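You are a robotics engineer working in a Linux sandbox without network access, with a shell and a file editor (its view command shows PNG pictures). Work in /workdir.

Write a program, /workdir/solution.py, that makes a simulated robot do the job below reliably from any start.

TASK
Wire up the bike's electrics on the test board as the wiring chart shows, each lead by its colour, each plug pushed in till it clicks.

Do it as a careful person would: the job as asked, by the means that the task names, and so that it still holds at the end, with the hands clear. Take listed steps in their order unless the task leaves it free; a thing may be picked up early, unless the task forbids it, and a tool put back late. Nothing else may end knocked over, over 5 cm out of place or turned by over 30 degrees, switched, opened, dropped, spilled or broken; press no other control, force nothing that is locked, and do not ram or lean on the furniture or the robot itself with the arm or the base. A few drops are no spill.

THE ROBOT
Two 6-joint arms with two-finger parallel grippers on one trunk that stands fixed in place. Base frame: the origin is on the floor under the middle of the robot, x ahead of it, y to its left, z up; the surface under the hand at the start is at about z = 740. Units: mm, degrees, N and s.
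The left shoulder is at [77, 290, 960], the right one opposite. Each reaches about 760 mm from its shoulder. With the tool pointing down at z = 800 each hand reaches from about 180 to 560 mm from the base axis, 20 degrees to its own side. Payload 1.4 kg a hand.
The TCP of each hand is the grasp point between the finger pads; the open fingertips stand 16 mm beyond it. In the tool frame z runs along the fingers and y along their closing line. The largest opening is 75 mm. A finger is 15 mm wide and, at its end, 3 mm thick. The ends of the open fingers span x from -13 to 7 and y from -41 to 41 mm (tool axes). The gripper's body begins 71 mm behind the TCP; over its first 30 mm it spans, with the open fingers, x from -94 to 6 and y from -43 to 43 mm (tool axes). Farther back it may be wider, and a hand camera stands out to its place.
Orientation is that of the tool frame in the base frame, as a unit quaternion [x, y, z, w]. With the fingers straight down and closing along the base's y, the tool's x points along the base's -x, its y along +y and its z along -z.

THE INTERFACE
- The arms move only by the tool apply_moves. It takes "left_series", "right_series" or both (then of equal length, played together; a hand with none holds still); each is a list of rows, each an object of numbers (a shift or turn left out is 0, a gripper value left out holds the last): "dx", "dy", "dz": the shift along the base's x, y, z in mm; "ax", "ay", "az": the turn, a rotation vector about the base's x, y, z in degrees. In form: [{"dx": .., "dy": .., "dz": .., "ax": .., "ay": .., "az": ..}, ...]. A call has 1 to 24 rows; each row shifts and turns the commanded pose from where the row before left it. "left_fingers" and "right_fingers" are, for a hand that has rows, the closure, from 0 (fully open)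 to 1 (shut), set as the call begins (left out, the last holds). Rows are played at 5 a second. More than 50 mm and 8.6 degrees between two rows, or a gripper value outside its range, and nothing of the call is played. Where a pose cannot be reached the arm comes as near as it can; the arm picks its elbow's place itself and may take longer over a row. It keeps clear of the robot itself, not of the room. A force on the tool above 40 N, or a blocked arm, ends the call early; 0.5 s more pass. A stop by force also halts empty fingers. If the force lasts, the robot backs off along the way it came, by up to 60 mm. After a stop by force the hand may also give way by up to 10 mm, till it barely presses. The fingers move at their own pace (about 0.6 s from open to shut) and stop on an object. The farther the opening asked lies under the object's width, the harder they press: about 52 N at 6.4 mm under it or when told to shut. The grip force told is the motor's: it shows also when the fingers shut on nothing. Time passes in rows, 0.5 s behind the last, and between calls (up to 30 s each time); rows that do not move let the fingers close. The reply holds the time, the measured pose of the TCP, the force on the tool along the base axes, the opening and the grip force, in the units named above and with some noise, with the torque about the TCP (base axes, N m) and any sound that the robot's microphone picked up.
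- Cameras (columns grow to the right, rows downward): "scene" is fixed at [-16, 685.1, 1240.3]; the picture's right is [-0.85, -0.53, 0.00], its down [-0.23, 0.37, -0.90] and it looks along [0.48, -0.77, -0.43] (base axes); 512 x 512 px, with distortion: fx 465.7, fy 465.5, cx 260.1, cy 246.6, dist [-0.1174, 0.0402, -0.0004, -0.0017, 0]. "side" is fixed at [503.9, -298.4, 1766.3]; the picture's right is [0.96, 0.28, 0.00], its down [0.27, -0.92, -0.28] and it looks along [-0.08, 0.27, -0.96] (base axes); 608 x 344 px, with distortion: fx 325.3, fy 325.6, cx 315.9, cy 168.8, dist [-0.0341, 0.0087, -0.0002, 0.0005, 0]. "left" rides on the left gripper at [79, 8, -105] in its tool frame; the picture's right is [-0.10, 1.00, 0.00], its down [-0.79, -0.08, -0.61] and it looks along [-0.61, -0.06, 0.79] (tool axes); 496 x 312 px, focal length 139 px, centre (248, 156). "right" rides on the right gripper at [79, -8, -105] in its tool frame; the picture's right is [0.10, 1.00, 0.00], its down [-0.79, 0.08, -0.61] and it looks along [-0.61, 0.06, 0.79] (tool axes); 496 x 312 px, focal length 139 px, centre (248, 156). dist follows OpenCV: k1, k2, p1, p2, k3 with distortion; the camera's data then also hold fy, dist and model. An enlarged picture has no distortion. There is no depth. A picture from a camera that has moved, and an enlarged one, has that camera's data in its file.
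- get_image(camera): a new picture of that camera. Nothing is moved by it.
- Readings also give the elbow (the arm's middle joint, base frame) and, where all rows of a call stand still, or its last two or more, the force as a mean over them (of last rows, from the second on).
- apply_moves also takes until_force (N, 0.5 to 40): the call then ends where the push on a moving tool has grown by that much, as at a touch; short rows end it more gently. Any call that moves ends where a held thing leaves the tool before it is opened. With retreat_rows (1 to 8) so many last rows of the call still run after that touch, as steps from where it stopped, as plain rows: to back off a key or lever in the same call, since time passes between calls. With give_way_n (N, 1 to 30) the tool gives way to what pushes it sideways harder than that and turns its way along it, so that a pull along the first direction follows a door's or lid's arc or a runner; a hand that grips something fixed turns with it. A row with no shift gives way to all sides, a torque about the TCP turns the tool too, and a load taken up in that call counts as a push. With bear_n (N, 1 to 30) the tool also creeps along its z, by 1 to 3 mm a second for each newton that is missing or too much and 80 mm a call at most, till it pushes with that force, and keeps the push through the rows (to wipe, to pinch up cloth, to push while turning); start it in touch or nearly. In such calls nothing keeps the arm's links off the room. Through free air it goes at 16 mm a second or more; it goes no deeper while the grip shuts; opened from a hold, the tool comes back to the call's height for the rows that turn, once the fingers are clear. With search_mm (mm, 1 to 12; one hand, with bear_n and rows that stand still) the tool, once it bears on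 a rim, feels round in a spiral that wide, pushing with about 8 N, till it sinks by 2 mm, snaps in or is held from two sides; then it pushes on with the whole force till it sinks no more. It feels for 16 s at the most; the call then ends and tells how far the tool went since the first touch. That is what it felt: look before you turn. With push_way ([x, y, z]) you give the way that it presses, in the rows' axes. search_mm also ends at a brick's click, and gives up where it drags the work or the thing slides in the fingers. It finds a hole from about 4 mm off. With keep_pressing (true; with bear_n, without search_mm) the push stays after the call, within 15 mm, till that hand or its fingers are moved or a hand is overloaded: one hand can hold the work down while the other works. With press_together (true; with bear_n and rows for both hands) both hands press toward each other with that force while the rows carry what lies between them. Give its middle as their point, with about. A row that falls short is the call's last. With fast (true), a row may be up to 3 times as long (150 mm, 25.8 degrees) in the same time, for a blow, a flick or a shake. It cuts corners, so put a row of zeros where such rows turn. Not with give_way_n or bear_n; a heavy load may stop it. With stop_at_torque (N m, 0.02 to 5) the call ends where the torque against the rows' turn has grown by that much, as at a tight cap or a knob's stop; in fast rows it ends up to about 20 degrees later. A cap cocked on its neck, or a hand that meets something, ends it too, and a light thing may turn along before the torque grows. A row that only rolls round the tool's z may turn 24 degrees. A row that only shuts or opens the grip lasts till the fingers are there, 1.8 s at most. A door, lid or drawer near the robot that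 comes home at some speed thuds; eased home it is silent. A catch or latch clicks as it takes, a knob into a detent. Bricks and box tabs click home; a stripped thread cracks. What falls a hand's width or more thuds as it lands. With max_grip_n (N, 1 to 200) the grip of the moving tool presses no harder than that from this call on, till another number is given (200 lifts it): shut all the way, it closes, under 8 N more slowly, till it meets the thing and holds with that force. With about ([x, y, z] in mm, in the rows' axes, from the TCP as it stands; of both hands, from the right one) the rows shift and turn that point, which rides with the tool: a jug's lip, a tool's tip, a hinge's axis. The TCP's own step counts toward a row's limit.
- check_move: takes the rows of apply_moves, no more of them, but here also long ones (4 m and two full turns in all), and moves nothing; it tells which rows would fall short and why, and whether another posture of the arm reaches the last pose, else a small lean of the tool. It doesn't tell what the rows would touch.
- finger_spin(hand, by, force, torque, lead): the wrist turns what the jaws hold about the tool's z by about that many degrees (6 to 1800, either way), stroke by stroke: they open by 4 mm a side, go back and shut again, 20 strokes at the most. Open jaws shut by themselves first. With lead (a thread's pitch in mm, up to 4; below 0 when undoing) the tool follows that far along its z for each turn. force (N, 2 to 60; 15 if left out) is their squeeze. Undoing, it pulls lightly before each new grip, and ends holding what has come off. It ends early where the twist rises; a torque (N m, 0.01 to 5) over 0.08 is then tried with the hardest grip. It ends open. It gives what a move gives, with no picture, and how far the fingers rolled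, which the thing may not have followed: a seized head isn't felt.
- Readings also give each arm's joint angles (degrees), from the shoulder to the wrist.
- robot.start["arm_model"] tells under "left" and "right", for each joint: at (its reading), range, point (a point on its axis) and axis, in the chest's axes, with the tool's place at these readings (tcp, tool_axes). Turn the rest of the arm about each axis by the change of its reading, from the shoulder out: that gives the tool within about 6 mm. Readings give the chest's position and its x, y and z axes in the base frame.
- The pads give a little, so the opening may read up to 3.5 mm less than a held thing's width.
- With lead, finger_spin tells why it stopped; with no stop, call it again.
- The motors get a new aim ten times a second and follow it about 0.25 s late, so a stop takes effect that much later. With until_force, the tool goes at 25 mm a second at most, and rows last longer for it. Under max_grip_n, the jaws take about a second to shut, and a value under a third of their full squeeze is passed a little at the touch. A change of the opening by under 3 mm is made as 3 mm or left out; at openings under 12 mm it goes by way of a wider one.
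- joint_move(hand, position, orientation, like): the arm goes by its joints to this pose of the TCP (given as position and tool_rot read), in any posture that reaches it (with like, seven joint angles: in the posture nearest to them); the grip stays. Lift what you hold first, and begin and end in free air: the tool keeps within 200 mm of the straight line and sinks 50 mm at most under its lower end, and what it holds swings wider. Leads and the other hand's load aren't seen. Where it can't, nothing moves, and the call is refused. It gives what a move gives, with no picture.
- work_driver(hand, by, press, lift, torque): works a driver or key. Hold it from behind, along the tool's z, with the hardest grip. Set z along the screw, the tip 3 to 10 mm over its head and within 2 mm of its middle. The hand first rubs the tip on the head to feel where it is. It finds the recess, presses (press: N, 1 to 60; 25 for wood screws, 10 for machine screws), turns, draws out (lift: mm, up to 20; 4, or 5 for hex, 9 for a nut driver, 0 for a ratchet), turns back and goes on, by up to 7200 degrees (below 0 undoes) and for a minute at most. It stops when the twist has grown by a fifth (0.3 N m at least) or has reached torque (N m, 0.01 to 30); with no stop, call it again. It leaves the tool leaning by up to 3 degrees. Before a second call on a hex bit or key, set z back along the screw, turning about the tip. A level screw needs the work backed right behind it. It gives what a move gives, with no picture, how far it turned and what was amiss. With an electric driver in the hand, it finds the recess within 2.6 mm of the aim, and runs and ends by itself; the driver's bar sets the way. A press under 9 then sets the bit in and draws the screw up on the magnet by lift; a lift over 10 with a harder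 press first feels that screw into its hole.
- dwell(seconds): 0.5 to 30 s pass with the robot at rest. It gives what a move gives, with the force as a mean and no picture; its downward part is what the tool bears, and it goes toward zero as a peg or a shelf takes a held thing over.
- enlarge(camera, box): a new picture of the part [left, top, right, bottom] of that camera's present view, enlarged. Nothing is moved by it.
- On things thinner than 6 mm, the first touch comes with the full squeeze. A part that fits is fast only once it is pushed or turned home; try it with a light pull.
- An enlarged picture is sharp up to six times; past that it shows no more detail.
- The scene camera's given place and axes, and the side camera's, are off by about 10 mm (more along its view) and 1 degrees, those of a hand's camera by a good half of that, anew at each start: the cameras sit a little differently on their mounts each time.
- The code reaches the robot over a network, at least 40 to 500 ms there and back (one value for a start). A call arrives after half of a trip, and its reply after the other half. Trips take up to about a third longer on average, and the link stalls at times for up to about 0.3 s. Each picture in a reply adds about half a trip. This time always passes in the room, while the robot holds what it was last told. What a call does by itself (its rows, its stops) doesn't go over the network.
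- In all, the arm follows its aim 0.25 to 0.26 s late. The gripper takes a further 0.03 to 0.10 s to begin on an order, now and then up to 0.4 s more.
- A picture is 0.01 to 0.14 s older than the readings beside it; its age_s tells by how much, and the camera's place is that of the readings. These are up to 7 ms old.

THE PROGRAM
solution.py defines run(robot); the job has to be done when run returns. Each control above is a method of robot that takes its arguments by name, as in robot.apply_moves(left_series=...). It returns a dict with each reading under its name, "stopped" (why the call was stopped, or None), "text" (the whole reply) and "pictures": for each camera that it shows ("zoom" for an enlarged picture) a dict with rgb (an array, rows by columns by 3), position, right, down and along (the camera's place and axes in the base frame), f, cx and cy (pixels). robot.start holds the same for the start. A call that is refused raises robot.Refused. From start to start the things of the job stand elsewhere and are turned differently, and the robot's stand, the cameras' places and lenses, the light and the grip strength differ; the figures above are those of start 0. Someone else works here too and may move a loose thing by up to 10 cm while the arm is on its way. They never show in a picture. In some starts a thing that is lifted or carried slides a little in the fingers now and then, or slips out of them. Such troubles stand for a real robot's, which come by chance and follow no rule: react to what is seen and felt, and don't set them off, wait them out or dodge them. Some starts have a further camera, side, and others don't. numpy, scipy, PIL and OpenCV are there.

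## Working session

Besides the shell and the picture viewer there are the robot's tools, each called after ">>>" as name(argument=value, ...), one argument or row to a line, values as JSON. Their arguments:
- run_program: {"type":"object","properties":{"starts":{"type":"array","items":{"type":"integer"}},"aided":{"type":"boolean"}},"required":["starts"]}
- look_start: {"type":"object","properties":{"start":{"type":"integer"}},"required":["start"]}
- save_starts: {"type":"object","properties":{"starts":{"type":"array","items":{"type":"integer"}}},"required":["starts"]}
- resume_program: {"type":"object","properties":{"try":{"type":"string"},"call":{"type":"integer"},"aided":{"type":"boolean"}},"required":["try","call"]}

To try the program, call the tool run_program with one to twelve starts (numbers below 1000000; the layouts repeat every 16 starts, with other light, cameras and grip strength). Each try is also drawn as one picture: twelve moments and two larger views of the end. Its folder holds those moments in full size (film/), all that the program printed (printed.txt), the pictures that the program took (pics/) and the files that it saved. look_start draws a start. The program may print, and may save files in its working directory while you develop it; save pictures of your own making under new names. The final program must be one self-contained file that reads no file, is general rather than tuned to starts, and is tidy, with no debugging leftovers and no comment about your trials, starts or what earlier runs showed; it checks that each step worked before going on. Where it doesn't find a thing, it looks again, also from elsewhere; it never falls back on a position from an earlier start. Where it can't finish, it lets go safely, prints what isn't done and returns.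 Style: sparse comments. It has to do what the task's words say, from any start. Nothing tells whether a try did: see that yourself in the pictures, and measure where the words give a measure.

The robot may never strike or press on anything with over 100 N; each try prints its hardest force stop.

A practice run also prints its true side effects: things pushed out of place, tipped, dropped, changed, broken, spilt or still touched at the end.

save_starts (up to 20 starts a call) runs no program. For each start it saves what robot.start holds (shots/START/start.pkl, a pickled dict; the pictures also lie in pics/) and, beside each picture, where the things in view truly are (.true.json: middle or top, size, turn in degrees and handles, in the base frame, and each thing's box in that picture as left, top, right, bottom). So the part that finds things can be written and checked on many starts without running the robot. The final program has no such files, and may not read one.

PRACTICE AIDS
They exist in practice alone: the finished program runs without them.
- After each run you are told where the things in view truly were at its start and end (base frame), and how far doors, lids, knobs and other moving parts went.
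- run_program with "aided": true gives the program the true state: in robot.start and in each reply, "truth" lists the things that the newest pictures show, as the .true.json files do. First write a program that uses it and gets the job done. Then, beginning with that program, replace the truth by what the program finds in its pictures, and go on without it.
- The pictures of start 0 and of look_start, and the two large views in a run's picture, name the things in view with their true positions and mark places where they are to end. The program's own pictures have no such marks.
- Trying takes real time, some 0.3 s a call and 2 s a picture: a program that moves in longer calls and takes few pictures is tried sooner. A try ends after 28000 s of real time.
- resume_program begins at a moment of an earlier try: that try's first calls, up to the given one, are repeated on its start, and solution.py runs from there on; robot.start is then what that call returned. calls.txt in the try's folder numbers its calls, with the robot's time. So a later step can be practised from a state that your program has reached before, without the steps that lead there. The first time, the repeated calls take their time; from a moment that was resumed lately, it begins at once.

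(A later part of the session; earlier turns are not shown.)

```bash
cd /workdir && cat src/60_hand.py src/70_job.py
```

```text
HOVER = 45.
PLUG_BOX = [206, 116, 290, 169]
SOCKET_BOX = [168, 85, 328, 186]
# Points of the fingers' front edges and of the gripper's body (tool frame).
GRIPPER = np.array([[x, side * y, z] for side in (-1, 1) for x, y, z in
                    ((6, 16, 16), (-7, 16, 16), (-25, 20, -2), (-50, 28, -27), (-94, 43, -71), (6, 43, -71), (-94, 45, -110))])


class Grasp(collections.namedtuple('Grasp', 'tilt reverse bite height opening', defaults=(35., False, -8., 0., 25.))):
    """How to take a plug: the tool's tilt and sense, the toes' place along the plug and over the bench, the opening."""

    def over(self, plug, height=0.):
        hand = tool([0, 0, 0], heading(plug[:3, 0]) + 180 * self.reverse, self.tilt)
        toe = np.r_[apply(plug, [-self.bite if self.reverse else self.bite, 0, 0])[:2], BENCH + self.height + height]
        return shifted(hand, toe - hand[:3, :3] @ TOE)

    @property
    def held(self):
        plug = pose([0, 0, BENCH + BODY[2]], np.eye(3))
        return inverse(self.over(plug)) @ plug


class Hands(Station):
    """Takes plugs up, lays them down and plugs them in."""

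    def __init__(self, robot):
        super().__init__(robot)
        self.filled = set()

    def clear(self, hand):
        x, y, z = apply(inverse(self.world.frame()) @ hand, GRIPPER).T
        return not (((x > -12) & (z < 18)) | ((x > -4) & (z < 58)) | ((x > 22) & (z < 200)) | (y < -SOCKETS[-1] / 2 - 85)).any()

    def can_take(self, arm, plug, grasp):
        return self.clear(grasp.over(plug)) and arm.reaches(grasp.over(plug)) and arm.reaches(grasp.over(plug, HOVER))

    def facing(self, hole, gap, held, pitch=0.):
        """The tool's pose with the held plug's pin that far in front of a hole."""
        tip = pose(hole - gap * way(self.world.facing), turn('z', self.world.facing) @ turn('y', -pitch))
        return tip @ pose(-PIN_TIP, np.eye(3)) @ inverse(held)

    def serves(self, arm, socket):
        hole = self.world.sockets()[socket]
        return all(arm.reaches(self.facing(hole, gap, Grasp().held)) for gap in (-35, 50))

    def recognise(self, arm, colour, plug):
        """Looks closely at a plug from above it."""
        view = arm.look_at(plug[:3, 3], 32)
        seen, share = settle_on(view, colour, plug, 7.)
        if share < .7:
            others = [(p.pose, p.score) for p in find_plugs(view, self.world, [colour]) if distance(p.pose, plug) < 40]
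            seen, share = max(others + [(seen, share)], key=lambda pair: pair[1])
        note('close', colour=colour, plug=seen, share=share, moved=difference(seen, plug))
        if share < .45:
            raise Trouble(f'no {colour} plug there')
        return view, seen

    def hover(self, arm, colour, plug, grasp):
        for _ in range(3):
            arm.travel(grasp.over(plug, HOVER), opening=grasp.opening, still=2)
            view, seen = self.recognise(arm, colour, plug)
            plug, change = seen, difference(seen, plug)
            if not self.can_take(arm, plug, grasp):
                break
            if np.linalg.norm(change[:2]) < 15 and abs(change[5]) < 15:
                return view, plug
        raise Trouble(f'the {colour} plug lies otherwise than expected')

    def pick(self, arm, colour, plug, grasp):
        """Takes a plug. Returns its pose in the tool and whether that hold will do for plugging in."""
        above, plug = self.hover(arm, colour, plug, grasp)
        arm.move(grasp.over(plug, 18 - grasp.height), pace=15)
        arm.settle(grasp.over(plug, 18 - grasp.height))
        for attempt in range(3):
            arm.glide(grasp.over(plug, -1.5 if grasp.height else -6), pace=4, still=2)
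            toe = apply(arm.tool, TOE)[2]
            view = arm.look_at(apply(arm.tool, grasp.held[:3, 3]), 22)
            seen, share = fit_plug([view], colour, plug, lying(BENCH, 3.), 5.)
            pitch, rise = np.degrees(seen[2, 0]) + .8, seen[2, 3] - BODY[2] - .5 - toe
            flat = share < .6 or (abs(pitch) < 2.5 and abs(rise) < 1.5)
            if flat and abs(toe - BENCH) < 3.2 and not grasp.height:
                seen, share = fit_plug([view, above], colour, plug, lying(toe, .15), 4.)
                self.world.touches.append((arm.geometry, arm.read, arm.q))
            plug = seen if share > .4 else plug
            off = (grasp.over(plug)[:3, 3] - arm.tool[:3, 3]) @ grasp.over(plug)[:3, :3] @ turn('y', grasp.tilt)
            note('touch', colour=colour, toe=toe - BENCH, pitch=pitch, rise=rise, share=share, off=off, plug=plug, grasp=tuple(grasp))
            if (abs(off[0]) < 2.8 and abs(off[1]) < 4) or attempt == 2:
                break
            arm.glide(grasp.over(plug, 6), pace=8)
            arm.settle(grasp.over(plug, 6), tries=2)
        arm.grip(0)
        note('shut', opening=arm.opening)
        held = inverse(arm.tool) @ plug
        held = pose(held[:3, 3] * [1, 0, 1], turn('y', np.degrees(np.arctan2(-held[2, 0], held[0, 0]))) @ turn('x', 180 * grasp.reverse))
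        if not 10.5 < arm.opening < 13.6:
            self.let_go(arm)
            raise Trouble(f'the fingers did not close on the {colour} plug alone')
        arm.move(shifted(arm.tool, 30 * UP - 10 * plug[:3, 0]), pace=15, still=0)
        return held, abs(off[0]) < 4 and abs(pitch) < 12 and -4 < rise < 4 and grasp[:2] == Grasp()[:2] and not grasp.height

    def let_go(self, arm):
        back = -unit(arm.tool[:3, 2] * [1, 1, 0] + 1e-6)
        arm.grip(max(25, arm.opening + 10))
        arm.move(shifted(arm.tool, 20 * UP + 4 * back), shifted(arm.tool, 50 * UP + 10 * back), pace=15, still=0)

    def lay_down(self, arm, held, spot):
        target = spot @ inverse(held)
        target = shifted(target, UP * max(0, BENCH - apply(target, TOE)[2]))
        arm.travel(shifted(target, 35 * UP - 25 * spot[:3, 0]), pace=25, still=0)
        arm.move(shifted(target, 8 * UP), pace=12)
        arm.glide(shifted(target, -2 * UP), pace=4)
        self.let_go(arm)

    def plug_in(self, arm, held, socket):
        """Aims the held plug at a socket and pushes it home. Tells if it clicked."""
        world = self.world
        hole = world.sockets()[socket]
        arm.travel(shifted(self.facing(hole, 60, held), 25 * UP), pace=25, still=0)
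        arm.move(self.facing(hole, 30, held), pace=15)
        if not 10.5 < arm.opening < 13.6:
            raise Trouble('the plug slipped from the fingers')
        arm.settle(self.facing(hole, 28, held), tries=1)
        view = arm.look(SOCKET_BOX)
        world.sight(view, 6, self.filled)
        world.fit()
        hole, ahead = world.locate(view, socket), way(world.facing)
        note('sight', socket=socket, holes=list(view.holes), shift=hole - world.sockets()[socket], held=held)
        pin = apply(held, PIN_TIP)

        def offset():
            return (apply(arm.tool, pin) - hole) @ world.frame()[:3, :3]

        for left, up, pitch in ((0, 0, 0), (0, 2, 0), (0, -2, 0), (2, 0, 0), (-2, 0, 0)):
            aim = hole + left * way(world.facing + 90) + up * UP
            arm.move(self.facing(aim, 12, held, pitch), pace=10)
            arm.settle(self.facing(aim, 11, held, pitch), tries=2)
            trace = []
            for gap in (7.5, 4.5, 1.5, -1.5):
                arm.glide(self.facing(aim, gap, held, pitch))
                trace.append(offset())
            forces = np.array([1, 2, 4, 6, 8, 10])
            clicked = arm.push(arm.aim, pin, ahead, forces, .4 * forces + np.minimum(forces, 2.5))
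            trace.append(offset())
            for peak in (25, 31):
                if not clicked:
                    forces = np.r_[np.linspace(12, peak, 7), peak, peak, np.linspace(peak - 3, 0, 8)]
                    clicked = arm.push(arm.read, pin, ahead, forces, .4 * (forces - 10 * (peak == 25)) + 2)
                    trace.append(offset())
                    if offset()[0] < 4:
                        break
            note('try', socket=socket, aim=(left, up, pitch), trace=trace, clicked=clicked, stopped=self.rig.reading['stopped'])
            if clicked:
                self.filled.add(socket)
                self.let_go(arm)
                return True
            if not 10.5 < arm.opening < 13.6:
                raise Trouble('the plug slipped from the fingers')
        arm.move(self.facing(hole, 25, held), pace=10)
        return False


BENCH_BOX = [100, 0, 396, 186]
CORD_SPAN = 330.


class Wiring(Hands):
    """Decides which plug goes where next, and keeps at it till the board matches the chart."""

    def __init__(self, robot):
        super().__init__(robot)
        self.chart, self.loose, self.served = None, [], {}
        self.room = np.zeros(MAP_POINTS.shape[:2], np.float32)
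        self.setbacks = collections.Counter()
        self.shifts = collections.Counter()

    def open_sockets(self, colour):
        return [i for i, name in enumerate(self.chart) if name == colour and i not in self.filled]

    def open_colours(self):
        return [colour for colour in COLOURS if self.open_sockets(colour)]

    def side_arm(self, y):
        working = [arm for arm in self.arms if arm not in self.parked]
        return working[0] if len(working) == 1 and working[0].side * y > -70 else self.arms[int(y < 0)]

    def scan(self, y, back=110., height=210.):
        """Looks down on the bench and renews what is known of loose plugs and free room."""
        ends = self.world.sockets()[[-1, 0], 1]
        y = np.clip(y, ends[0] + 40, ends[1] + 20)
        arm = self.side_arm(y)
        self.use(arm)
        arm.travel(tool([self.world.board[0] - back, y, BENCH + height], 0, 0), opening=75)
        view = arm.look(BENCH_BOX)
        maps, seen = bench_map(view, self.world, 2.)
        seen &= np.abs(MAP_POINTS[..., 1] - apply(inverse(self.world.frame()), view.camera[:3, 3])[1]) < 260
        self.room[seen] = (cv2.GaussianBlur(maps['mat'], (0, 0), .8) > .5)[seen]
        covered = cv2.erode(seen.astype(np.uint8), disc(14))

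        def in_view(plug):
            return sample(covered, (apply(inverse(self.world.frame()), plug.pose[:3, 3])[:2] - MAP_ORIGIN)[::-1]) > 0

        found = find_plugs(view, self.world, self.open_colours())
        kept = [plug for plug in self.loose if not in_view(plug)]
        self.loose = kept + [plug for plug in found if in_view(plug) or all(distance(plug.pose, old.pose) > 25 for old in kept)]
        note('scan', found=[(p.colour, p.pose, p.score) for p in found])

    def plugs_of(self, colour, sure):
        plugs = sorted([p for p in self.loose if p.colour == colour and p.score > sure], key=lambda p: -p.score)
        return [p.pose for p in plugs[:len(self.open_sockets(colour))]]

    def search(self, colour):
        """The loose plugs of a lead, freshly seen; looks from more and more places till all are found."""
        wanted = len(self.open_sockets(colour))
        known = [plug[1, 3] for plug in self.plugs_of(colour, .3)] or self.world.sockets()[[i for i, c in enumerate(self.chart) if c == colour], 1]
        near = np.mean(known)
        looks = [(near, 110, 210), (near + 60, 190, 170), (near - 60, 70, 160)]
        looks += [(y, back, 190) for back in (100, 200) for y in self.world.sockets()[[1, 5, 8, 12], 1]]
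        for number, look in enumerate(looks):
            self.scan(*look)
            plugs = self.plugs_of(colour, .6 if number < 2 else .4)
            if len(plugs) == wanted:
                return plugs
        if not plugs:
            raise Trouble(f'no loose {colour} plug was found')
        return plugs

    def next_colour(self):
        """The lead whose cord will cover the fewest loose plugs; troublesome ones wait."""
        def cost(colour):
            others = np.array([p.pose[1, 3] for p in self.loose if p.colour != colour and p.score > .55])
            lanes = self.world.sockets()[self.open_sockets(colour), 1]
            return (np.exp(-((others[:, None] - lanes) / 30) ** 2).sum() + 10 * len(lanes) + 6 * (self.setbacks[colour] // 2)
                    - 5 * (self.shifts[colour] > 0))
        return min(self.open_colours(), key=cost)

    def free_spot(self, arm, held, wish, suits):
        """A bare place near the wished one where the arm can lay the plug down, pointing at the board if it can."""
        frame = self.world.frame()
        clearance = cv2.distanceTransform((self.room > 0).astype(np.uint8), cv2.DIST_L2, 3)
        clearance = ndimage.minimum_filter1d(clearance, 30, axis=0)[::6, ::6]
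        places = MAP_POINTS[::6, ::6]
        gap = (places - apply(inverse(frame), wish))[..., :2]
        cost = np.abs(gap) @ [.5, 1.] + 12 * np.maximum(22 - clearance, 0) + 1e4 * ((places[..., 0] > -65) | (places[..., 0] < -210))
        order = places.reshape(-1, 3)[np.argsort(cost, axis=None)[:600]]
        for angle in (0, 30, -30, 60, -60, 90, -90, 130, -130, 180):
            for place in order[::1 if angle == 0 else 12]:
                spot = frame @ pose(place + BODY[2] * UP, turn('z', angle))
                if suits(spot, angle) and self.clear(spot @ inverse(held)) and arm.reaches(spot @ inverse(held)):
                    return spot
        raise Trouble('there is no room to lay the plug down')

    def grasps(self, arm, plug):
        ways = [Grasp(), Grasp(15.), Grasp(0.), Grasp(35., True), Grasp(0., True)]
        return [grasp for grasp in ways if self.can_take(arm, plug, grasp)]

    def shift(self, colour, plug, wish, taker=None, partner=None):
        """Lays a plug in a better place."""
        arms = sorted(self.arms, key=lambda arm: -arm.side * plug[1, 3])
        options = [(arm, grasp) for arm in arms for grasp in self.grasps(arm, plug)[:1]]
        if not options:
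            raise Trouble(f'the {colour} plug is out of reach')
        arm, grasp = options[0]
        if abs(wish[1] - plug[1, 3]) > 100:
            self.scan(np.clip(wish[1] * arm.side, -60, 500) * arm.side)
        if self.setbacks[colour] % 2:
            grasp = grasp._replace(height=5.5, opening=22.)

        def suits(spot, angle):
            return ((partner is None or distance(spot, partner) < CORD_SPAN)
                    and (taker is None or angle != 0 or self.can_take(taker, spot, Grasp())))

        spot = self.free_spot(arm, grasp.held, wish, suits)
        note('shift', colour=colour, hand=arm.hand, plug=plug, spot=spot, grasp=tuple(grasp))
        self.use(arm)
        self.shifts[colour] += 1
        held, _ = self.pick(arm, colour, plug, grasp)
        self.forget(plug)
        self.lay_down(arm, held, spot)
        self.loose.append(Plug(colour, spot, .5))

    def forget(self, plug):
        self.loose = [other for other in self.loose if distance(other.pose, plug) > 5]

    def seat(self, arm, colour, plug, socket):
        note('seat', colour=colour, hand=arm.hand, plug=plug, socket=socket)
        self.use(arm)
        held, firm = self.pick(arm, colour, plug, Grasp())
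        self.forget(plug)
        if not firm or not self.plug_in(arm, held, socket):
            self.setbacks[colour] += 2 * firm
            spot = self.free_spot(arm, held, arm.tool[:3, 3] - 50 * way(self.world.facing) * firm, lambda spot, angle: True)
            self.lay_down(arm, held, spot)
            self.loose.append(Plug(colour, spot, .5))

    def advance(self, colour):
        """One move toward having this lead plugged in."""
        plugs, holes = self.search(colour), self.world.sockets()
        sockets = self.open_sockets(colour)
        exits = {i: pose(holes[i] - 25 * way(self.world.facing), np.eye(3)) for i, name in enumerate(self.chart) if name == colour}
        if len(plugs) == 2:
            # The plug on the side that the lead must travel to goes first, so that its cord does not cross the other.
            moves = [(plug, other, socket) for plug, other in (plugs, plugs[::-1]) for socket in sockets]
            plug, partner, socket = min(moves, key=lambda m: distance(m[0], exits[m[2]])
                                        + 300 * ((holes[m[2], 1] - m[1][1, 3]) * np.sign(m[0][1, 3] - m[1][1, 3]) < 15))
        else:
            plug, socket = plugs[0], min(sockets, key=lambda i: distance(plugs[0], exits[i]))
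            partner = next((exits[i] for i in exits if i in self.filled), None)
        takers = self.served[socket]
        direct = [arm for arm in takers if self.can_take(arm, plug, Grasp())]
        drags = len(plugs) == 2 and distance(partner, exits[socket]) > CORD_SPAN and self.shifts[colour] < 4
        toward = np.sign(holes[socket, 1] - plug[1, 3])
        lane = self.world.board[0] - 110
        if drags and distance(plug, partner) > 130:
            self.shift(colour, partner, np.array([lane, plug[1, 3] - 55 * toward, BENCH]))
        elif drags or not direct:
            near = self.can_take(takers[0], pose(plug[:3, 3], np.eye(3)), Grasp()) and not drags
            y = plug[1, 3] if near else np.clip(holes[socket, 1], -50, 50) if plug[1, 3] * holes[socket, 1] < 0 else plug[1, 3] + 150 * toward
            self.shift(colour, plug, np.array([lane, y, BENCH]), takers[0], partner)
        elif self.setbacks[colour] % 2:
            self.shift(colour, plug, plug[:3, 3] + [0, 40 * toward, 0], direct[0], partner)
            self.setbacks[colour] += 1
        else:
            self.seat(direct[0], colour, plug, socket)

    def recover(self):
        """Puts down whatever is held and raises the hands."""
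        for arm in self.arms:
            if arm not in self.parked:
                if 5 < arm.opening < 20 and self.rig.reading[arm.hand + '_gripper_force'] > 10:
                    x = min(arm.tool[0, 3], self.world.board[0] - 70)
                    back = shifted(arm.tool, [x - arm.tool[0, 3], 0, 0])
                    arm.move(back, shifted(back, UP * (BENCH + 3 - apply(back, TOE)[2])), pace=12)
                if arm.tool[2, 3] < BENCH + 60:
                    self.let_go(arm)

    def check(self):
        """Looks along the board; a socket whose hole shows is empty."""
        for group in np.array_split(np.arange(len(SOCKETS)), 4):
            holes = self.world.sockets()[group]
            arm = self.side_arm(holes[:, 1].mean())
            self.use(arm)
            arm.travel(tool([self.world.board[0] - 130, holes[:, 1].mean(), BENCH + 130], 0, 30), opening=75)
            view = arm.look_at(holes, 25)
            spots = find_holes(view, HOLE_RADIUS * view.scale(holes.mean(0)) * np.array([.8, 1]))
            for socket, hole in zip(group, holes):
                if len(spots) and np.linalg.norm(spots - view.project(hole), axis=1).min() < 3 * view.scale(hole):
                    note('empty', socket=socket)
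                    self.filled.discard(socket)

    def work(self):
        self.chart = self.survey()
        for socket, hole in enumerate(self.world.sockets()):
            arms = sorted(self.arms, key=lambda arm: -arm.side * hole[1])
            self.served[socket] = [arm for arm in arms if self.serves(arm, socket)] or arms[:1]
        for y in self.world.sockets()[[11, 7, 2], 1]:
            self.scan(y)
        for _ in range(MOVES):
            if not self.open_colours():
                self.check()
                if not self.open_colours():
                    break
            colour = self.next_colour()
            try:
                self.advance(colour)
            except Trouble as trouble:
                note('trouble', colour=colour, text=str(trouble))
                self.setbacks[colour] += 1
                self.recover()


MOVES = 36


def run(robot):
    job = Wiring(robot)
    try:
        job.work()
        for arm in job.arms:
            job.park(arm)
    except Trouble as trouble:
        print('Stopped:', trouble)
    if job.chart is None:
        print('Not done: no lead is plugged in.')
    elif job.open_colours():
        print('Not done:', ', '.join(job.open_colours()))
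    else:
        print('All leads are plugged in.')
```

```bash
cd /workdir && cat src/20_board.py src/30_plug.py
```

```text
def find_holes(view, radii):
    """Dark round spots on an evenly bright ground, as pixel positions."""
    grey = cv2.GaussianBlur(view.grey(), (0, 0), .7)
    best = np.zeros_like(grey)
    size, level = np.zeros_like(grey), np.zeros_like(grey)
    for radius in radii:
        smooth = cv2.GaussianBlur(grey, (0, 0), radius * .3)
        ring = []
        for angle in np.arange(16) * np.pi / 8:
            shift = np.float32([[1, 0, (1.7 * radius + 2) * np.cos(angle)], [0, 1, (1.4 * radius + 1.5) * np.sin(angle)]])
            ring.append(cv2.warpAffine(smooth, shift, (WIDTH, HEIGHT)))
        low, high = np.min(ring, 0), np.max(ring, 0)
        core = cv2.GaussianBlur(grey, (0, 0), radius * .45)
        score = (low - core - .7 * (high - low)) / (high + 15)
        better = score > best
        best[better], size[better], level[better] = score[better], radius, np.mean(ring, 0)[better]
    found = []
    for v, u in zip(*np.nonzero((best > .12) & (best == cv2.dilate(best, np.ones((9, 9)))))):
        reach = 1.5 * size[v, u] + 1.5
        offsets = np.stack(np.meshgrid(*[np.linspace(-reach, reach, 21)] * 2), -1)
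        offsets = offsets[np.linalg.norm(offsets, axis=-1) <= reach]
        centre = np.array([u + .5, v + .5])
        for _ in range(3):
            depth = level[v, u] - sample(grey, centre + offsets)
            weight = np.clip(depth / depth.max() - .3, 0, .4)
            centre = centre + weight @ offsets / weight.sum()
        found.append(centre)
    return np.reshape(found, (-1, 2))


def find_tips(view):
    """Both fingertips against a bright ground, or None."""
    grey = cv2.GaussianBlur(view.grey(), (0, 0), .8)
    scale = view.scale(view.tool[:3, 3])
    tips = []
    for sign in (-1, 1):
        body = view.project(apply(view.tool, [-12, sign * (view.opening / 2 + 8), -12]))
        expected = view.project(apply(view.tool, tip_point(sign, view.opening)))
        near = np.linalg.norm(pixel_grid() - expected, axis=-1) < 24 * scale
        dark, bright = np.percentile(grey[near], [4, 60])
        if bright < 1.5 * dark + 10:
            return None
        mask = (grey < dark + .4 * (bright - dark)).astype(np.uint8)
        thick = cv2.morphologyEx(mask, cv2.MORPH_OPEN, disc(.9 * scale))
        labels, count = ndimage.label(thick)
        lower = np.linalg.norm(pixel_grid() - body, axis=-1) < 22 * scale
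        if not count or not (labels[lower] > 0).any():
            return None
        finger = labels == np.bincount(labels[lower & (labels > 0)]).argmax()
        points = pixel_grid()[finger & near]
        if len(points) < 20:
            return None
        outward = unit(expected - body)
        reach = points @ outward
        tips.append(points[reach > reach.max() - 1.5 * scale].mean(0))
    return np.array(tips)


def tip_point(sign, opening):
    return np.array([TIP[0], sign * (opening / 2 + TIP[1]), TIP[2]])


def pixel_grid():
    return np.stack(np.meshgrid(np.arange(WIDTH) + .5, np.arange(HEIGHT) + .5), -1)


def disc(radius):
    return cv2.getStructuringElement(cv2.MORPH_ELLIPSE, (2 * int(round(radius)) + 1,) * 2)


def match_row(views):
    """Tells which spot is which socket, in pictures taken from one place. True if that is certain."""
    spots = [(view, pixel) for view in views for pixel in find_holes(view, (2.2, 3, 4.2))]
    spots = [(view, pixel) for view, pixel in spots if 330 < view.on_level(pixel, BENCH + SOCKET_HEIGHT)[0] < 800]
    if len(spots) < 9:
        return False
    flat = np.array([view.flat(pixel) for view, pixel in spots])
    lines = [(flat[i], unit(flat[j] - flat[i])) for i, j in itertools.permutations(range(len(flat)), 2)
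             if flat[i, 0] - flat[j, 0] > .4]
    if not lines:
        return False
    offside = [np.abs((flat - origin) @ [along[1], -along[0]]) for origin, along in lines]
    line = int(np.argmax([np.maximum(.005 - d, 0).sum() for d in offside]))
    members = np.nonzero(offside[line] < .005)[0]
    place = (flat[members] - lines[line][0]) @ lines[line][1]
    distinct = np.sort(place)
    distinct = distinct[np.r_[True, np.diff(distinct) > .01]]
    if len(distinct) < 9:
        return False
    triples = SOCKETS[list(itertools.combinations(range(len(SOCKETS)), 3))] / 500
    best = (0, None)
    for picks in itertools.product((0, 1, 2), (len(distinct) // 2 - 1, len(distinct) // 2), (-3, -2, -1)):
        t = np.broadcast_to(distinct[list(picks)], triples.shape)
        a, b, c = np.linalg.solve(np.stack([triples, np.ones_like(t), -triples * t], -1), t[..., None])[..., 0].T
        expected = (a[:, None] * SOCKETS / 500 + b[:, None]) / (c[:, None] * SOCKETS / 500 + 1)
        score = np.maximum(1 - (np.abs(expected[..., None] - distinct).min(-1) / .007) ** 2, 0).sum(1) * (np.abs(c) < .4)
        if score.max() > best[0]:
            best = score.max(), expected[score.argmax()]
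    if best[0] < 9.5:
        return False
    for index, t in zip(members, place):
        socket = int(np.abs(best[1] - t).argmin())
        if abs(best[1][socket] - t) < .007:
            spots[index][0].holes[socket] = spots[index][1]
    return True


class World:
    """The board's pose and both arms' errors, fitted to all sightings of sockets and fingertips."""

    def __init__(self, geometries):
        self.geometries, self.views, self.touches = geometries, [], []
        self.board = None

    @property
    def facing(self):
        return self.board[2]

    def sockets(self, board=None):
        x, y, facing = self.board if board is None else board
        return [x, y, BENCH + SOCKET_HEIGHT] + np.outer(SOCKETS - SOCKETS[-1] / 2, way(facing - 90))

    def frame(self):
        """Origin on the bench under the middle of the board's front; x into the board."""
        return pose([*self.board[:2], BENCH], turn('z', self.facing))

    def sight(self, view, tolerance=12., filled=()):
        """Notes the empty sockets that a picture shows, given the fit so far."""
        sockets = self.sockets()
        expected = view.project(sockets)
        visible = [i for i in np.nonzero(inside(expected, -30))[0] if i not in filled]
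        if not visible:
            return
        scales = np.array([view.scale(sockets[i]) for i in visible])
        spots = find_holes(view, HOLE_RADIUS * np.geomspace(.8 * scales.min(), scales.max(), 3))
        if not len(spots):
            return
        gaps = (spots[None] - expected[visible, None]) / scales[:, None, None]
        shifts = gaps[np.linalg.norm(gaps, axis=-1) < tolerance]
        if not len(shifts):
            return
        fits = [np.linalg.norm(gaps - shift, axis=-1) for shift in shifts]
        limit = 1.5 + .15 * tolerance
        miss = fits[int(np.argmax([np.maximum(limit - m.min(1), 0).sum() - .05 * np.linalg.norm(s) for m, s in zip(fits, shifts)]))]
        view.holes = {int(i): spots[m.argmin()] for i, m in zip(visible, miss) if m.min() < limit}
        self.views.append(view)

    def locate(self, view, socket):
        """Where a socket lies for the arm in the posture of this picture."""
        sockets, seen = self.sockets(), list(view.holes)
        if not seen:
            return sockets[socket]
        weight = 1 / (.3 + np.abs(SOCKETS[seen] - SOCKETS[socket])[:, None] / 100) / view.scale(sockets[socket])
        pixels = np.array(list(view.holes.values()))
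        fit = least_squares(lambda shift: np.r_[((view.project(sockets[seen] + shift) - pixels) * weight).ravel(), shift], np.zeros(3))
        return sockets[socket] + fit.x

    def misses(self, geometry):
        """The misses of one arm's sightings as a function of the board's pose and the arm's errors."""
        views = [v for v in self.views if v.geometry is geometry and v.holes]
        touches = [t for t in self.touches if t[0] is geometry]
        read = np.reshape([v.read for v in views] + [t[1] for t in touches], (-1, 4, 4))
        q = np.reshape([v.q for v in views] + [t[2] for t in touches], (-1, 6))
        rows = np.reshape([(n, i, *v.flat(p), v.f, len(v.holes)) for n, v in enumerate(views) for i, p in v.holes.items()], (-1, 6))
        tips = np.reshape([(*tip_point(s, v.opening), *v.flat(p)) for v in self.views
                           if v.geometry is geometry and v.tips is not None for s, p in zip((-1, 1), v.tips)], (-1, 5))
        owner = rows[:, 0].astype(int)

        def misses(x):
            seat, tools = geometry.seat(x[3:]), geometry.true_tool(read, q, x[3:])
            cameras = (tools @ seat)[owner]
            local = np.einsum('na,nab->nb', self.sockets(x[:3])[rows[:, 1].astype(int)] - cameras[:, :3, 3], cameras[:, :3, :3])
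            miss = local[:, :2] / local[:, 2:] - rows[:, 2:4]
            # Play in the joints shifts all of a picture's spots together.
            shared = np.stack([np.bincount(owner, m, len(read))[owner] for m in miss.T], 1) / rows[:, 5:]
            local = apply(inverse(seat), tips[:, :3])
            return np.r_[((miss - shared) / (.3 / rows[:, 4:5] + .0008)).ravel(), (shared / (.003 * np.sqrt(rows[:, 5:]))).ravel(),
                         ((local[:, :2] / local[:, 2:] - tips[:, 3:]) / .002).ravel(),
                         (tools[len(views):, 2] @ np.r_[TOE, 1] - BENCH) / .7]
        return misses

    def fit(self, loose=6., rounds=3):
        if self.board is None:
            seen = [(SOCKETS[i] - SOCKETS[-1] / 2, v.on_level(p, BENCH + SOCKET_HEIGHT)) for v in self.views for i, p in v.holes.items()]
            along, middle = np.polyfit([s for s, _ in seen], [p for _, p in seen], 1)
            self.board, loose, rounds = np.r_[middle[:2], heading(along) + 90], 100, 9
        size = len(Geometry.SPREAD)
        functions = [self.misses(g) for g in self.geometries]
        parts = [np.r_[:3, 3 + k * size:3 + (k + 1) * size] for k in range(2)]
        firmness = np.r_[0, 0, 0, np.tile(Geometry.SPREAD, 2) ** -2]
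        x = np.r_[self.board, self.geometries[0].errors, self.geometries[1].errors]
        for softness in np.r_[np.geomspace(loose, 2, rounds), 2]:
            normal, slope = np.diag(firmness + 1e-4), firmness * x
            for misses, part in zip(functions, parts):
                miss = misses(x[part])
                jac = np.array([misses(x[part] + .01 * e) - miss for e in np.eye(len(part))]) / .01
                weighted = jac / (1 + (miss / softness) ** 2)
                normal[np.ix_(part, part)] += weighted @ jac.T
                slope[part] += weighted @ miss
            x = x - np.linalg.solve(normal, slope)
        self.board = x[:3]
        for geometry, part in zip(self.geometries, parts):
            geometry.errors = x[part[3:]]
        for view in self.views:
            view.update()


# Hue and saturation of the leads once the socket blocks are taken as white.
HUES = {'red': (2, .76), 'orange': (24, .83), 'yellow': (50, .81), 'green': (134, .62), 'blue': (222, .71), 'purple': (271, .57)}
COLOURS = [*HUES, 'white']
# A plug: x along its pin, origin in the middle of its body.
BODY = np.array([12.87, 6.45, 6.45])
ROUNDING = 2.47
PIN_TIP = np.array([22.87, 0., 0.])
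SLEEVE = np.array([[-16., 3.62], [-18, 3.32], [-20, 3.02]])
Plug = collections.namedtuple('Plug', 'colour pose score')
CORNERS = np.array(list(itertools.product((-1, 1), repeat=3)))


def ramp(value, low, high):
    return np.clip((value - low) / (high - low), 0, 1).astype(np.float32)


def shades(view):
    """For each lead's colour and for the bench mat, how surely each pixel shows it."""
    if view.shades is None:
        balanced = cv2.GaussianBlur((view.rgb / view.geometry.white).astype(np.float32), (0, 0), .6) + np.float32(.004)
        hue, saturation, value = cv2.split(cv2.cvtColor(balanced, cv2.COLOR_RGB2HSV))
        greenness = balanced[..., 1] / balanced[..., ::2].mean(-1)
        mat = (greenness > 1.1) & (saturation < .35)
        tint = cv2.GaussianBlur(np.log(balanced[..., ::2] / balanced[..., 1:2]), (0, 0), .6)
        level, mat_tint = (np.median(value[mat]), np.median(tint[mat], 0)) if mat.mean() > .05 else (.5, np.full(2, -.2))
        view.shades = {
            'mat': ramp(-np.linalg.norm(tint - mat_tint, axis=-1) / np.linalg.norm(mat_tint), -.65, -.35),
            'white': ramp(-saturation, -.24, -.14) * ramp(-greenness, -1.12, -1.05) * ramp(value / level, .95, 1.3)}
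        for name, (own_hue, own_saturation) in HUES.items():
            width = 11 if own_hue < 60 else 22
            floor = .7 if name in ('orange', 'yellow') else .55
            view.shades[name] = (ramp(-np.abs(wrap(hue - own_hue)), -1.3 * width, -.8 * width) * ramp(value, .07, .13)
                                 * ramp(saturation / own_saturation, floor - .13, floor + .13))
    return view.shades


def outline(view, plug):
    """Points of the plug's silhouette: place in the plug, outward direction in the picture, and radius."""
    core = CORNERS * (BODY - ROUNDING)
    corners = view.project(apply(plug, core))
    hull = cv2.convexHull(corners.astype(np.float32), returnPoints=False)[:, 0]
    scale = view.scale(plug[:3, 3])
    points, normals, radii = [], [], []
    for a, b in zip(hull, np.roll(hull, -1)):
        edge = corners[b] - corners[a]
        normal = unit(np.array([edge[1], -edge[0]]) + 1e-9)
        normal *= np.sign(normal @ (corners[a] - corners.mean(0)))
        count = int(np.linalg.norm(edge) / scale / 1.3) + 1
        for t in (np.arange(count) + .5) / count:
            points.append(core[a] + t * (core[b] - core[a]))
            normals.append(normal)
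            radii.append(ROUNDING)
    points, normals, radii = np.array(points), np.array(normals), np.array(radii)
    root, end = view.project(apply(plug, [[-BODY[0], 0, 0], [-BODY[0] - 25, 0, 0]]))
    rim = view.project(apply(plug, points)) + normals * ROUNDING * scale
    along = unit(end - root + 1e-9)
    across = np.array([along[1], -along[0]])
    free = (np.abs((rim - root) @ across) > 4.6 * scale) | ((rim - root) @ along < -4.6 * scale)
    points, normals, radii = list(points[free]), list(normals[free]), list(radii[free])
    for (x, radius), sign in itertools.product(SLEEVE, (-1, 1)):
        pixel = view.project(apply(plug, [x, 0, 0])) + sign * across * radius * scale
        if cv2.pointPolygonTest(corners[hull].astype(np.float32), tuple(map(float, pixel)), True) < -2.5 * scale:
            points.append([x, 0, 0])
            normals.append(sign * across)
            radii.append(radius)
    return np.array(points), np.array(normals), np.array(radii)


def rim_distance(view, plug, points, normals, radii):
    world = apply(plug, points)
    pixels = view.project(world)
    depth = (world - view.camera[:3, 3]) @ view.camera[:3, 2]
    return pixels, radii * view.f / depth * np.sqrt(1 + (view.flat(pixels) * normals).sum(1) ** 2)


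def find_edges(view, colour, pixels, normals, reach):
    """Along each normal, the shift to where the plug's colour ends, and how clear that edge is."""
    steps = np.arange(-np.ceil(reach) - 3, np.ceil(reach) + 3.1, .5)
    lines = pixels[:, None] + steps[:, None] * normals[:, None]
    lines = lines + np.array([-1, 0, 1])[:, None, None, None] * (normals[:, ::-1] * [1, -1])[:, None]
    rgb = sample(view.rgb.astype(np.float32), lines).mean(0) / view.geometry.white
    shade, mat = (sample(shades(view)[name], lines).mean(0) for name in (colour, 'mat'))
    slope = ndimage.gaussian_filter1d(rgb, 1.6, axis=1, order=1)
    slope = np.linalg.norm(slope - .6 * slope.mean(-1, keepdims=True), axis=-1)
    within, beyond = np.roll(shade, 5, 1), np.roll(shade, -6, 1)
    trust = within * (1.15 - beyond if colour == 'white' else 1 - beyond)
    trust = np.maximum(trust * (.6 + .4 * np.roll(mat, -6, 1)), (1 - np.roll(mat, 5, 1)) * np.roll(mat, -6, 1))
    score = np.sqrt(slope) * trust * np.exp(-.5 * (steps / (1.2 * reach)) ** 2) * (np.abs(steps) <= reach)
    rows = np.arange(len(pixels))
    peak = (slope >= np.roll(slope, 1, 1)) & (slope > np.roll(slope, -1, 1))
    best = np.clip((score * peak).argmax(1), 1, len(steps) - 2)
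    a, b, c = (slope[rows, best + k] for k in (-1, 0, 1))
    shift = steps[best] + .5 * np.clip((a - c) / (2 * (a - 2 * b + c) - 1e-9), -1, 1)
    return shift, np.minimum((score * peak)[rows, best] / .08, 1) * inside(pixels, 4)


def fit_plug(views, colour, plug, prior, reach=4.):
    """Fits the plug's silhouette. Returns its pose and the share of the outline that was found."""
    for span in (reach, reach, .6 * reach, 1.5, 1., 1.):
        seen = []
        for view in views:
            points, normals, radii = outline(view, plug)
            pixels, offset = rim_distance(view, plug, points, normals, radii)
            scale = view.scale(plug[:3, 3])
            shift, clear = find_edges(view, colour, pixels + normals * offset[:, None], normals, max(span * scale, 2))
            seen.append((view, points, normals, radii, (pixels * normals).sum(1) + offset + shift, clear, .6 + .15 * scale))

        def misses(candidate):
            out = []
            for view, points, normals, radii, edge, _, noise in seen:
                pixels, offset = rim_distance(view, candidate, points, normals, radii)
                out.append(((pixels * normals).sum(1) + offset - edge) / noise)
            return np.concatenate(out + [prior(candidate)])

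        clear = np.concatenate([s[5] for s in seen])
        miss = misses(plug)
        jac = np.array([(misses(plug @ nudge(.05 * e)) - miss) / .05 for e in np.eye(6)]).T
        step, weight = np.zeros(6), np.ones(len(miss))
        for softness in (3, 2, 1, 1):
            weight[:len(clear)] = clear / (1 + ((miss + jac @ step)[:len(clear)] / (softness * max(span / 2, .7))) ** 2)
            step = -np.linalg.solve((jac.T * weight) @ jac + .003 * np.eye(6), (jac.T * weight) @ miss)
        plug = plug @ nudge(step)
    return plug, float(np.mean((clear > .4) & (np.abs(miss + jac @ step)[:len(clear)] < 1.2)))


def lying(table, slack=1.):
    def prior(plug):
        tilt = np.degrees(plug[2, :2])
        return np.array([plug[2, 3] - table - BODY[2] - .06 * abs(tilt[1]), tilt[0] / 4, tilt[1] / 10]) / slack
    return prior


def bench_map(view, world, height):
    """The picture's colours laid flat on the board's frame, a pixel to the millimetre."""
    pixels = view.project(apply(world.frame(), MAP_POINTS + [0, 0, height]))
    seen = inside(pixels, 2) & ~(sample(gripper_mask(view), pixels) > 0)
    return {name: sample(shade, pixels) * seen for name, shade in shades(view).items()}, seen


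def gripper_mask(view):
    mask = np.zeros((HEIGHT, WIDTH), np.uint8)
    for sign in (-1, 1):
        y = view.opening / 2
        finger = [[x, sign * (y + out), z] for x, out, z in
                  ((6, 0, 16), (6, 3, 16), (-8, 0, 16), (6, 30, -71), (6, 0, -71), (-94, 0, -71), (-94, 20, -71))]
        cv2.fillConvexPoly(mask, cv2.convexHull(view.project(apply(view.tool, finger)).astype(np.int32)), 1)
    return mask


MAP_ORIGIN = np.array([-440., -520.])
MAP_POINTS = np.stack(np.meshgrid(np.arange(440) + MAP_ORIGIN[0], np.arange(1040) + MAP_ORIGIN[1], [0.], indexing='ij'), -1)[:, :, 0]


def plug_template(angle):
    x, y = np.meshgrid(np.arange(-36, 37.), np.arange(-36, 37.), indexing='ij')
    c, s = way(angle)[:2]
    along, across = x * c + y * s, np.abs(y * c - x * s)
    parts = [((np.abs(along) < 11.5) & (across < 5.5), .7), ((along < -14) & (along > -24) & (across < 2.5), .2),
             ((along < -24) & (along > -34) & (across < 1.8), .1), ((along > 19) & (along < 28) & (across < 3), -.25),
             ((along < -21) & (along > -32) & (across > 6) & (across < 9), -.15),
             ((np.abs(along) < 12) & (across > 11) & (across < 14), -.2)]
    return sum(mask * weight / mask.sum() for mask, weight in parts).ravel()


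ANGLES = np.arange(-180, 180, 6.)
TEMPLATES = np.array([plug_template(a) for a in ANGLES], np.float32)


def spot_plugs(shade):
    """Places and headings in a bench map that look like a plug with its cord, best first."""
    thick = cv2.GaussianBlur(shade, (0, 0), 3.5)
    padded = np.pad(shade, 36)
    rows, columns = np.nonzero(thick[::2, ::2] > .66)
    if not 0 < len(rows) < 4000:
        return []
    places = np.c_[rows, columns] * 2
    scores = np.array([padded[i:i + 73, j:j + 73].ravel() for i, j in places]) @ TEMPLATES.T
    found = []
    for k in np.argsort(-scores.max(1)):
        if scores[k].max() > .55 and all(np.linalg.norm(places[k] + MAP_ORIGIN - f[0]) > 13 for f in found):
            found.append((places[k] + MAP_ORIGIN, ANGLES[scores[k].argmax()], scores[k].max()))
    return found


def showing(view, colour, plug, points):
    return sample(shades(view)[colour], view.project(apply(plug, points)))


def colour_of(view, plug):
    body = [[x, y, z] for x in (-10, -5, 0, 5) for y in (-3, 0, 3) for z in (0, 4)]
    shares = {colour: showing(view, colour, plug, body).mean() for colour in COLOURS}
    shares['white'] = .3 * shares['white'] + .15 * (1 - showing(view, 'mat', plug, body).mean())
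    best = max(shares, key=shares.get)
    return best if shares[best] > .17 else None


def tail(view, colour, plug):
    """How clearly a cord leaves the plug at its back."""
    points = [[[x, y * width, z] for y in np.linspace(-1, 1, 9)] for x, width, z in ((-22, 1, 0), (-29, 3, -1), (-35, 5, -2), (-41, 8, -3))]
    return showing(view, colour, plug, points).max(1).mean()


def settle_on(view, colour, plug, reach):
    """The plug lying near a guess, pin first, and how well it fits."""
    plug, share = fit_plug([view], colour, plug, lying(BENCH, .5), reach)
    reverse = plug @ nudge([0, 0, 0, 0, 0, 180])
    if tail(view, colour, reverse) > tail(view, colour, plug) + .3:
        plug, share = fit_plug([view], colour, reverse, lying(BENCH, .5), 2.)
    return plug, share * (colour_of(view, plug) == colour)


def find_plugs(view, world, colours):
    """The loose plugs in a picture, surest first."""
    maps, _ = bench_map(view, world, BODY[2])
    on_mat = cv2.blur(maps['mat'], (61, 61)) > .25
    found = []
    for colour in colours:
        for place, angle, score in spot_plugs(maps[colour] * on_mat * (MAP_POINTS[..., 0] < -6))[:4]:
            plug, share = settle_on(view, colour, world.frame() @ pose([*place, BODY[2]], turn('z', angle)), 4.)
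            found.append(Plug(colour, plug, share * score))
    kept = []
    for plug in sorted(found, key=lambda p: -p.score):
        if plug.score > .3 and all(distance(plug.pose, other.pose) > (10 if plug.score > .6 or other.colour != plug.colour else 34)
                                   for other in kept):
            kept.append(plug)
    return kept


def read_chart(view, world):
    """Each socket's colour, from the order of the wires under the chart's terminals; None if that is unclear."""
    across, up = np.meshgrid(np.arange(1.1, -1.1, -.002), np.arange(.7, -.2, -.006))
    pixels = view.project(view.camera[:3, 3] + 400 * np.stack([np.ones_like(up), across, up], -1) @ world.frame()[:3, :3].T)
    balanced = cv2.GaussianBlur(sample((view.rgb / view.geometry.white).astype(np.float32), pixels), (0, 0), .8)
    hue, saturation, value = cv2.split(cv2.cvtColor(balanced, cv2.COLOR_RGB2HSV))
    saturation = saturation * inside(pixels) * (value > .15)
    hues = np.array([own for own, _ in HUES.values()])
    pairs = np.array([pair for pair in itertools.combinations(SOCKETS, 2) if pair[1] - pair[0] > 400])
    votes = collections.Counter()
    for row_hue, row in zip(hue, saturation):
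        wires = find_peaks(row, height=.3, prominence=.2, width=(0, 14))[0]
        if not 12 <= len(wires) <= 18:
            continue
        names = np.array(list(HUES))[np.abs(wrap(row_hue[wires, None] - hues)).argmin(1)]
        for first, last in itertools.product(wires[:3], wires[-3:]):
            expected = first + (SOCKETS - pairs[:, :1]) / (pairs[:, 1:] - pairs[:, :1]) * (last - first)
            gaps = np.abs(expected[..., None] - wires) / (expected[:, -1] - expected[:, 0])[:, None, None]
            for gap in gaps[(gaps.min(-1) < .012).sum(1) == 12]:
                chart = tuple(str(names[g.argmin()]) if g.min() < .012 else 'white' for g in gap)
                votes[chart] += all(chart.count(colour) == 2 for colour in COLOURS)
    ranked = votes.most_common(2) + [(None, 0)] * 2
    return ranked[0][0] if ranked[0][1] > 2 * ranked[1][1] + 2 else None
```

```bash
cd /workdir && cat lib.py show.py pics.py aims.py grab.py dev/log.py; ls; ls runs; ls runs/016_start1 | head -20
```

```text
import glob as _g
exec(''.join(open(f).read() for f in sorted(_g.glob('/workdir/src/*.py'))))
import pickle,json
from mont import mont
np.set_printoptions(precision=2,suppress=True,linewidth=220)
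def load_survey(s):
    L=pickle.load(open(f'/workdir/surv/{s}.pkl','rb')); st=L[0][2]
    G={h:Geometry(st,h) for h in HANDS}; V=[]
    for k,h,r in L[1:]:
        if k=='move': last=r
        else:
            v=View(list(r['pictures'].values())[0],G[h],last); v.tag=k; v.h=h; V.append(v)
    return G,V
def calib_survey(s):
    G,V=load_survey(s); W=World([G[h] for h in HANDS]); ok=[]
    for v in V:
        if v.tag=='chart':
            v.tips=find_tips(v)
            if v.tips is not None: W.views.append(v)
    for h in HANDS:
        B=[v for v in V if v.tag=='board' and v.h==h]; ok.append(match_row(B)); W.views+=B
    W.fit()
    for v in V:
        if v.tag in('cal','tips','top'):
            v.update(); W.sight(v); W.fit()
    for v in V: v.update()
    return W,V,ok
def up(v): return np.ascontiguousarray(v[::-1,::-1,::-1])
def quick_survey(s):
    G,V=load_survey(s); W=World([G[h] for h in HANDS]); W.board,E=pickle.load(open(f'/workdir/surv/cal{s}.pkl','rb'))
    for g,e in zip(W.geometries,E): g.errors=e
    for v in V: v.update()
    for h in HANDS:
        wh=[]
        for v in V:
            if v.h==h and v.tag=='board':
                for side in(9,-9):
                    p=v.project(W.sockets()+[0,side,0]); wh+=list(sample(v.rgb,p[inside(p,5)]))
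        G[h].white=np.median(wh,0)
    return W,V
def truth(s):
    T={}
    for c in('scene','side','left','right'):
        for t in json.load(open(f'/workdir/shots/{s}/pics/000_{c}.true.json'))['things']:
            if 'plug' in t['name']: T[(t['name'].split()[0],*t['centre'])]=t['yaw']+90
    return T
def draw_plug(im,v,plug,k=1,col=(0,255,255)):
    pts,n,r=outline(v,plug); px,off=rim_distance(v,plug,pts,n,r)
    for p in px+n*off[:,None]: cv2.circle(im,tuple((p*k).astype(int)),0 if k<3 else 1,col,-1)
    a,b=v.project(apply(plug,[[12.5,0,0],[22.5,0,0]]))*k; cv2.line(im,tuple(a.astype(int)),tuple(b.astype(int)),(255,0,255),1)
class Replay:
    """feeds the logged replies back"""
    class Refused(Exception): pass
    class End(BaseException): pass
    def __init__(s,d,stop=None):
        s.d=d; s.log=pickle.load(open(d+'/log.pkl','rb')); s.calls=[e for e in s.log[1:] if e[0]!='note']
        s.files=[f for f in sorted(_g.glob(d+'/pics/*.png'),key=lambda f:int(f.split('/')[-1].split('_')[0])) if '/000_' not in f]; s.k=0; s.n=0; s.stop=stop
        s.start=s.log[0][2]
        for c,p in s.start['pictures'].items(): p['rgb']=cv2.imread(f'{d}/pics/000_{c}.png')[...,::-1].copy()
    def __getattr__(s,name):
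        def call(**kw):
            if s.n>=len(s.calls) or s.n==s.stop: raise Replay.End()
            nm,k,r=s.calls[s.n]
            if nm!=name: print('replay diverged at',s.n,nm,name); raise Replay.End()
            s.n+=1
            if 'refused' in r: raise Replay.Refused(r['refused'])
            r=dict(r); r['pictures']={c:dict(p) for c,p in r['pictures'].items()}
            for c,p in r['pictures'].items(): p['rgb']=cv2.imread(s.files[s.k])[...,::-1].copy(); s.k+=1
            return r
        return call
def note(*a,**k): pass
"""python3 show.py RUN [from] [to]: the notes of a try"""
import sys,pickle,numpy as np
np.set_printoptions(precision=1,suppress=True,linewidth=250)
L=pickle.load(open(f'runs/{sys.argv[1]}/log.pkl','rb')); a=int(sys.argv[2]) if len(sys.argv)>2 else 0; b=int(sys.argv[3]) if len(sys.argv)>3 else 10**9
def P(p): return '(%.0f %.0f %.0f°)'%(p[0,3],p[1,3],np.degrees(np.arctan2(p[1,0],p[0,0])))
def F(v):
    if isinstance(v,np.ndarray) and v.shape==(4,4): return P(v)
    if isinstance(v,(float,np.floating)): return '%.1f'%v if abs(v)>=1 else '%.2f'%v
    if isinstance(v,(list,tuple)): return '['+' '.join(F(x) for x in v)+']'
    if isinstance(v,np.ndarray): return '['+' '.join('%.1f'%x for x in v.ravel())+']'
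    return str(v)
n=0;k=0
for e in L[1:]:
    if e[0]!='note': n+=1; k+=len(e[2].get('pictures',{})); continue
    if not a<=k<=b: continue
    if e[1]=='scan': print(n,f'p{k-1}','scan',' '.join(f'{c[0]}{P(p)}{s*100:.0f}' for c,p,s in e[2]['found']) if '-s' in sys.argv else len(e[2]['found']))
    else: print(n,f'p{k-1}',e[1],' '.join(f'{x}={F(v)}' for x,v in e[2].items() if x not in('held','moved')))
import sys,glob,cv2
from mont import mont
d=sys.argv[1]; a=int(sys.argv[2]); b=int(sys.argv[3]); cols=int(sys.argv[4]) if len(sys.argv)>4 else 2; sc=float(sys.argv[5]) if len(sys.argv)>5 else 1
fs=[f for f in sorted(glob.glob(f'runs/{d}/pics/*.png'),key=lambda f:int(f.split('/')[-1].split('_')[0])) if '/000_' not in f]
ims=[]
for k,f in list(enumerate(fs))[a:b or None]:
    im=cv2.imread(f)
    if im.shape[1]==496: im=im[::-1,::-1].copy()
    cv2.putText(im,str(k),(4,22),0,.7,(0,255,255),2); ims.append(im)
mont(ims,'v/a.png',cols,sc); print(len(fs))
"""python3 aims.py RUN a b: commanded vs measured"""
import sys
from lib import *
np.set_printoptions(precision=1)
R=Replay('runs/'+sys.argv[1]); aim={h:read_pose(R.start,h) for h in HANDS}
a,b=int(sys.argv[2]),int(sys.argv[3])
for n,(nm,kw,r) in enumerate(R.calls[:b],1):
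    if 'refused' in r: continue
    for h in HANDS:
        if h+'_series' not in kw: continue
        for row in kw[h+'_series']: aim[h]=displaced(aim[h],np.array([row[k] for k in('dx','dy','dz','ax','ay','az')]))
        rd=read_pose(r,h)
        ex=[l[:150] for l in r['text'].split('\n') if not l.startswith(('left','right','chest','t:','truth'))]
        if n>=a: print(n,h[0],len(kw[h+'_series']),rd[:3,3],'yaw %.0f'%(heading(rd[:3,1])-90),'aim-read',difference(aim[h],rd),'F',np.array(r[h+'_force']).round(0),r[h+'_grip_width'],np.array(r[h+'_joint angles']).round(0) if '-q' in sys.argv else '',' '.join(ex))
        if r.get('stopped'): aim[h]=rd
"""replays a try with its own solution.py and keeps the locals at each note"""
import sys,pickle,copy,types
import lib, numpy as np
def grab(run,kinds,names):
    src=open(f'runs/{run}/solution.py').read(); src=src[:src.index('import pickle as _pickle')]
    R=lib.Replay('runs/'+run); out=[]
    def snap(v):
        if type(v).__name__=='View':
            w=lib.View.__new__(lib.View); w.__dict__.update(v.__dict__); w.shades=None
            g=lib.Geometry.__new__(lib.Geometry); g.__dict__.update(v.geometry.__dict__); g.chain=None; w.geometry=g
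            return w
        if isinstance(v,tuple): return tuple(v)
        return copy.copy(v)
    def note(kind,**data):
        if kind in kinds:
            L=sys._getframe(1).f_locals
            d={k:snap(L[k]) for k in names if k in L}; d.update(kind=kind,run=run,call=R.n,pic=R.k-1,truth=next((c[2]['truth'] for c in R.calls[:R.n][::-1] if c[2].get('pictures') and 'truth' in c[2]),None),data={k:snap(v) for k,v in data.items()})
            me=L.get('self')
            if me is not None and hasattr(me,'world'): d['board']=me.world.board.copy()
            out.append(d)
    ns={'note':note}; exec(src,ns)
    try: ns['run'](R)
    except lib.Replay.End: print(run,'ended at',R.n,'of',len(R.calls))
    return out
if __name__=='__main__':
    out=[]
    for run in sys.argv[2:]: out+=grab(run,('touch','close','sight','scan'),('view','above','plug','toe','colour','grasp','attempt','held','socket'))
    pickle.dump(out,open(sys.argv[1],'wb')); print(len(out))


import pickle as _pickle, traceback as _traceback, time as _time
LOG = []
def note(kind, **data):
    LOG.append(('note', kind, data))
class Logged:
    def __init__(self, robot):
        self.robot, self.start, self.Refused = robot, robot.start, robot.Refused
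        self.n = 0
        LOG.append(('start', {}, self.strip(robot.start)))
    def strip(self, r):
        r = dict(r)
        r['pictures'] = {k: {a: b for a, b in p.items() if a != 'rgb'} for k, p in r.get('pictures', {}).items()}
        return r
    def __getattr__(self, name):
        def call(**kw):
            try:
                r = getattr(self.robot, name)(**kw)
            except self.Refused as e:
                LOG.append((name, kw, {'refused': str(e)}))
                raise
            self.n += 1
            LOG.append((name, kw, self.strip(r)))
            return r
        return call
_run = run
def run(robot):
    try:
        _run(Logged(robot))
    except Exception:
        print(_traceback.format_exc()[-900:])
    finally:
        _pickle.dump(LOG, open('log.pkl', 'wb'))
aims.py
dev
errm.py
geo.pkl
geo.py
geo2.py
geo3.py
grab.py
kin.py
lib.py
mk.sh
mont.py
pics
pics.py
runs
sfm.py
shots
show.py
solution.py
src
start0
state.py
surv
t1.py
t10.py
t11.py
t12.py
t13.py
t14.py
t15.py
t16.py
t17.py
t18.py
t19.py
t2.py
t20.py
t21.py
t22.py
t23.py
t24.py
t25.py
t26.py
t27.py
t28.py
t29.py
t3.py
t30.py
t4.py
t5.py
t6.py
t7.py
t8.py
t9.py
truecam.pkl
v
002_start0
003_start0
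003_start1
004_start0
004_start5
005_start0
005_start1
005_start10
005_start11
005_start2
005_start3
005_start4
005_start5
005_start6
005_start7
005_start8
005_start9
006_start12
006_start13
006_start14
006_start15
007_start0
008_start0
009_start0
010_start2
010_start4
011_start2
011_start4
012_start2
013_start2
014_start4
015_start1
015_start3
015_start4
015_start5
015_start6
015_start8
016_start1
016_start2
016_start4
016_start6
calls.txt
film
film.png
log.pkl
pics
printed.txt
solution.py
```

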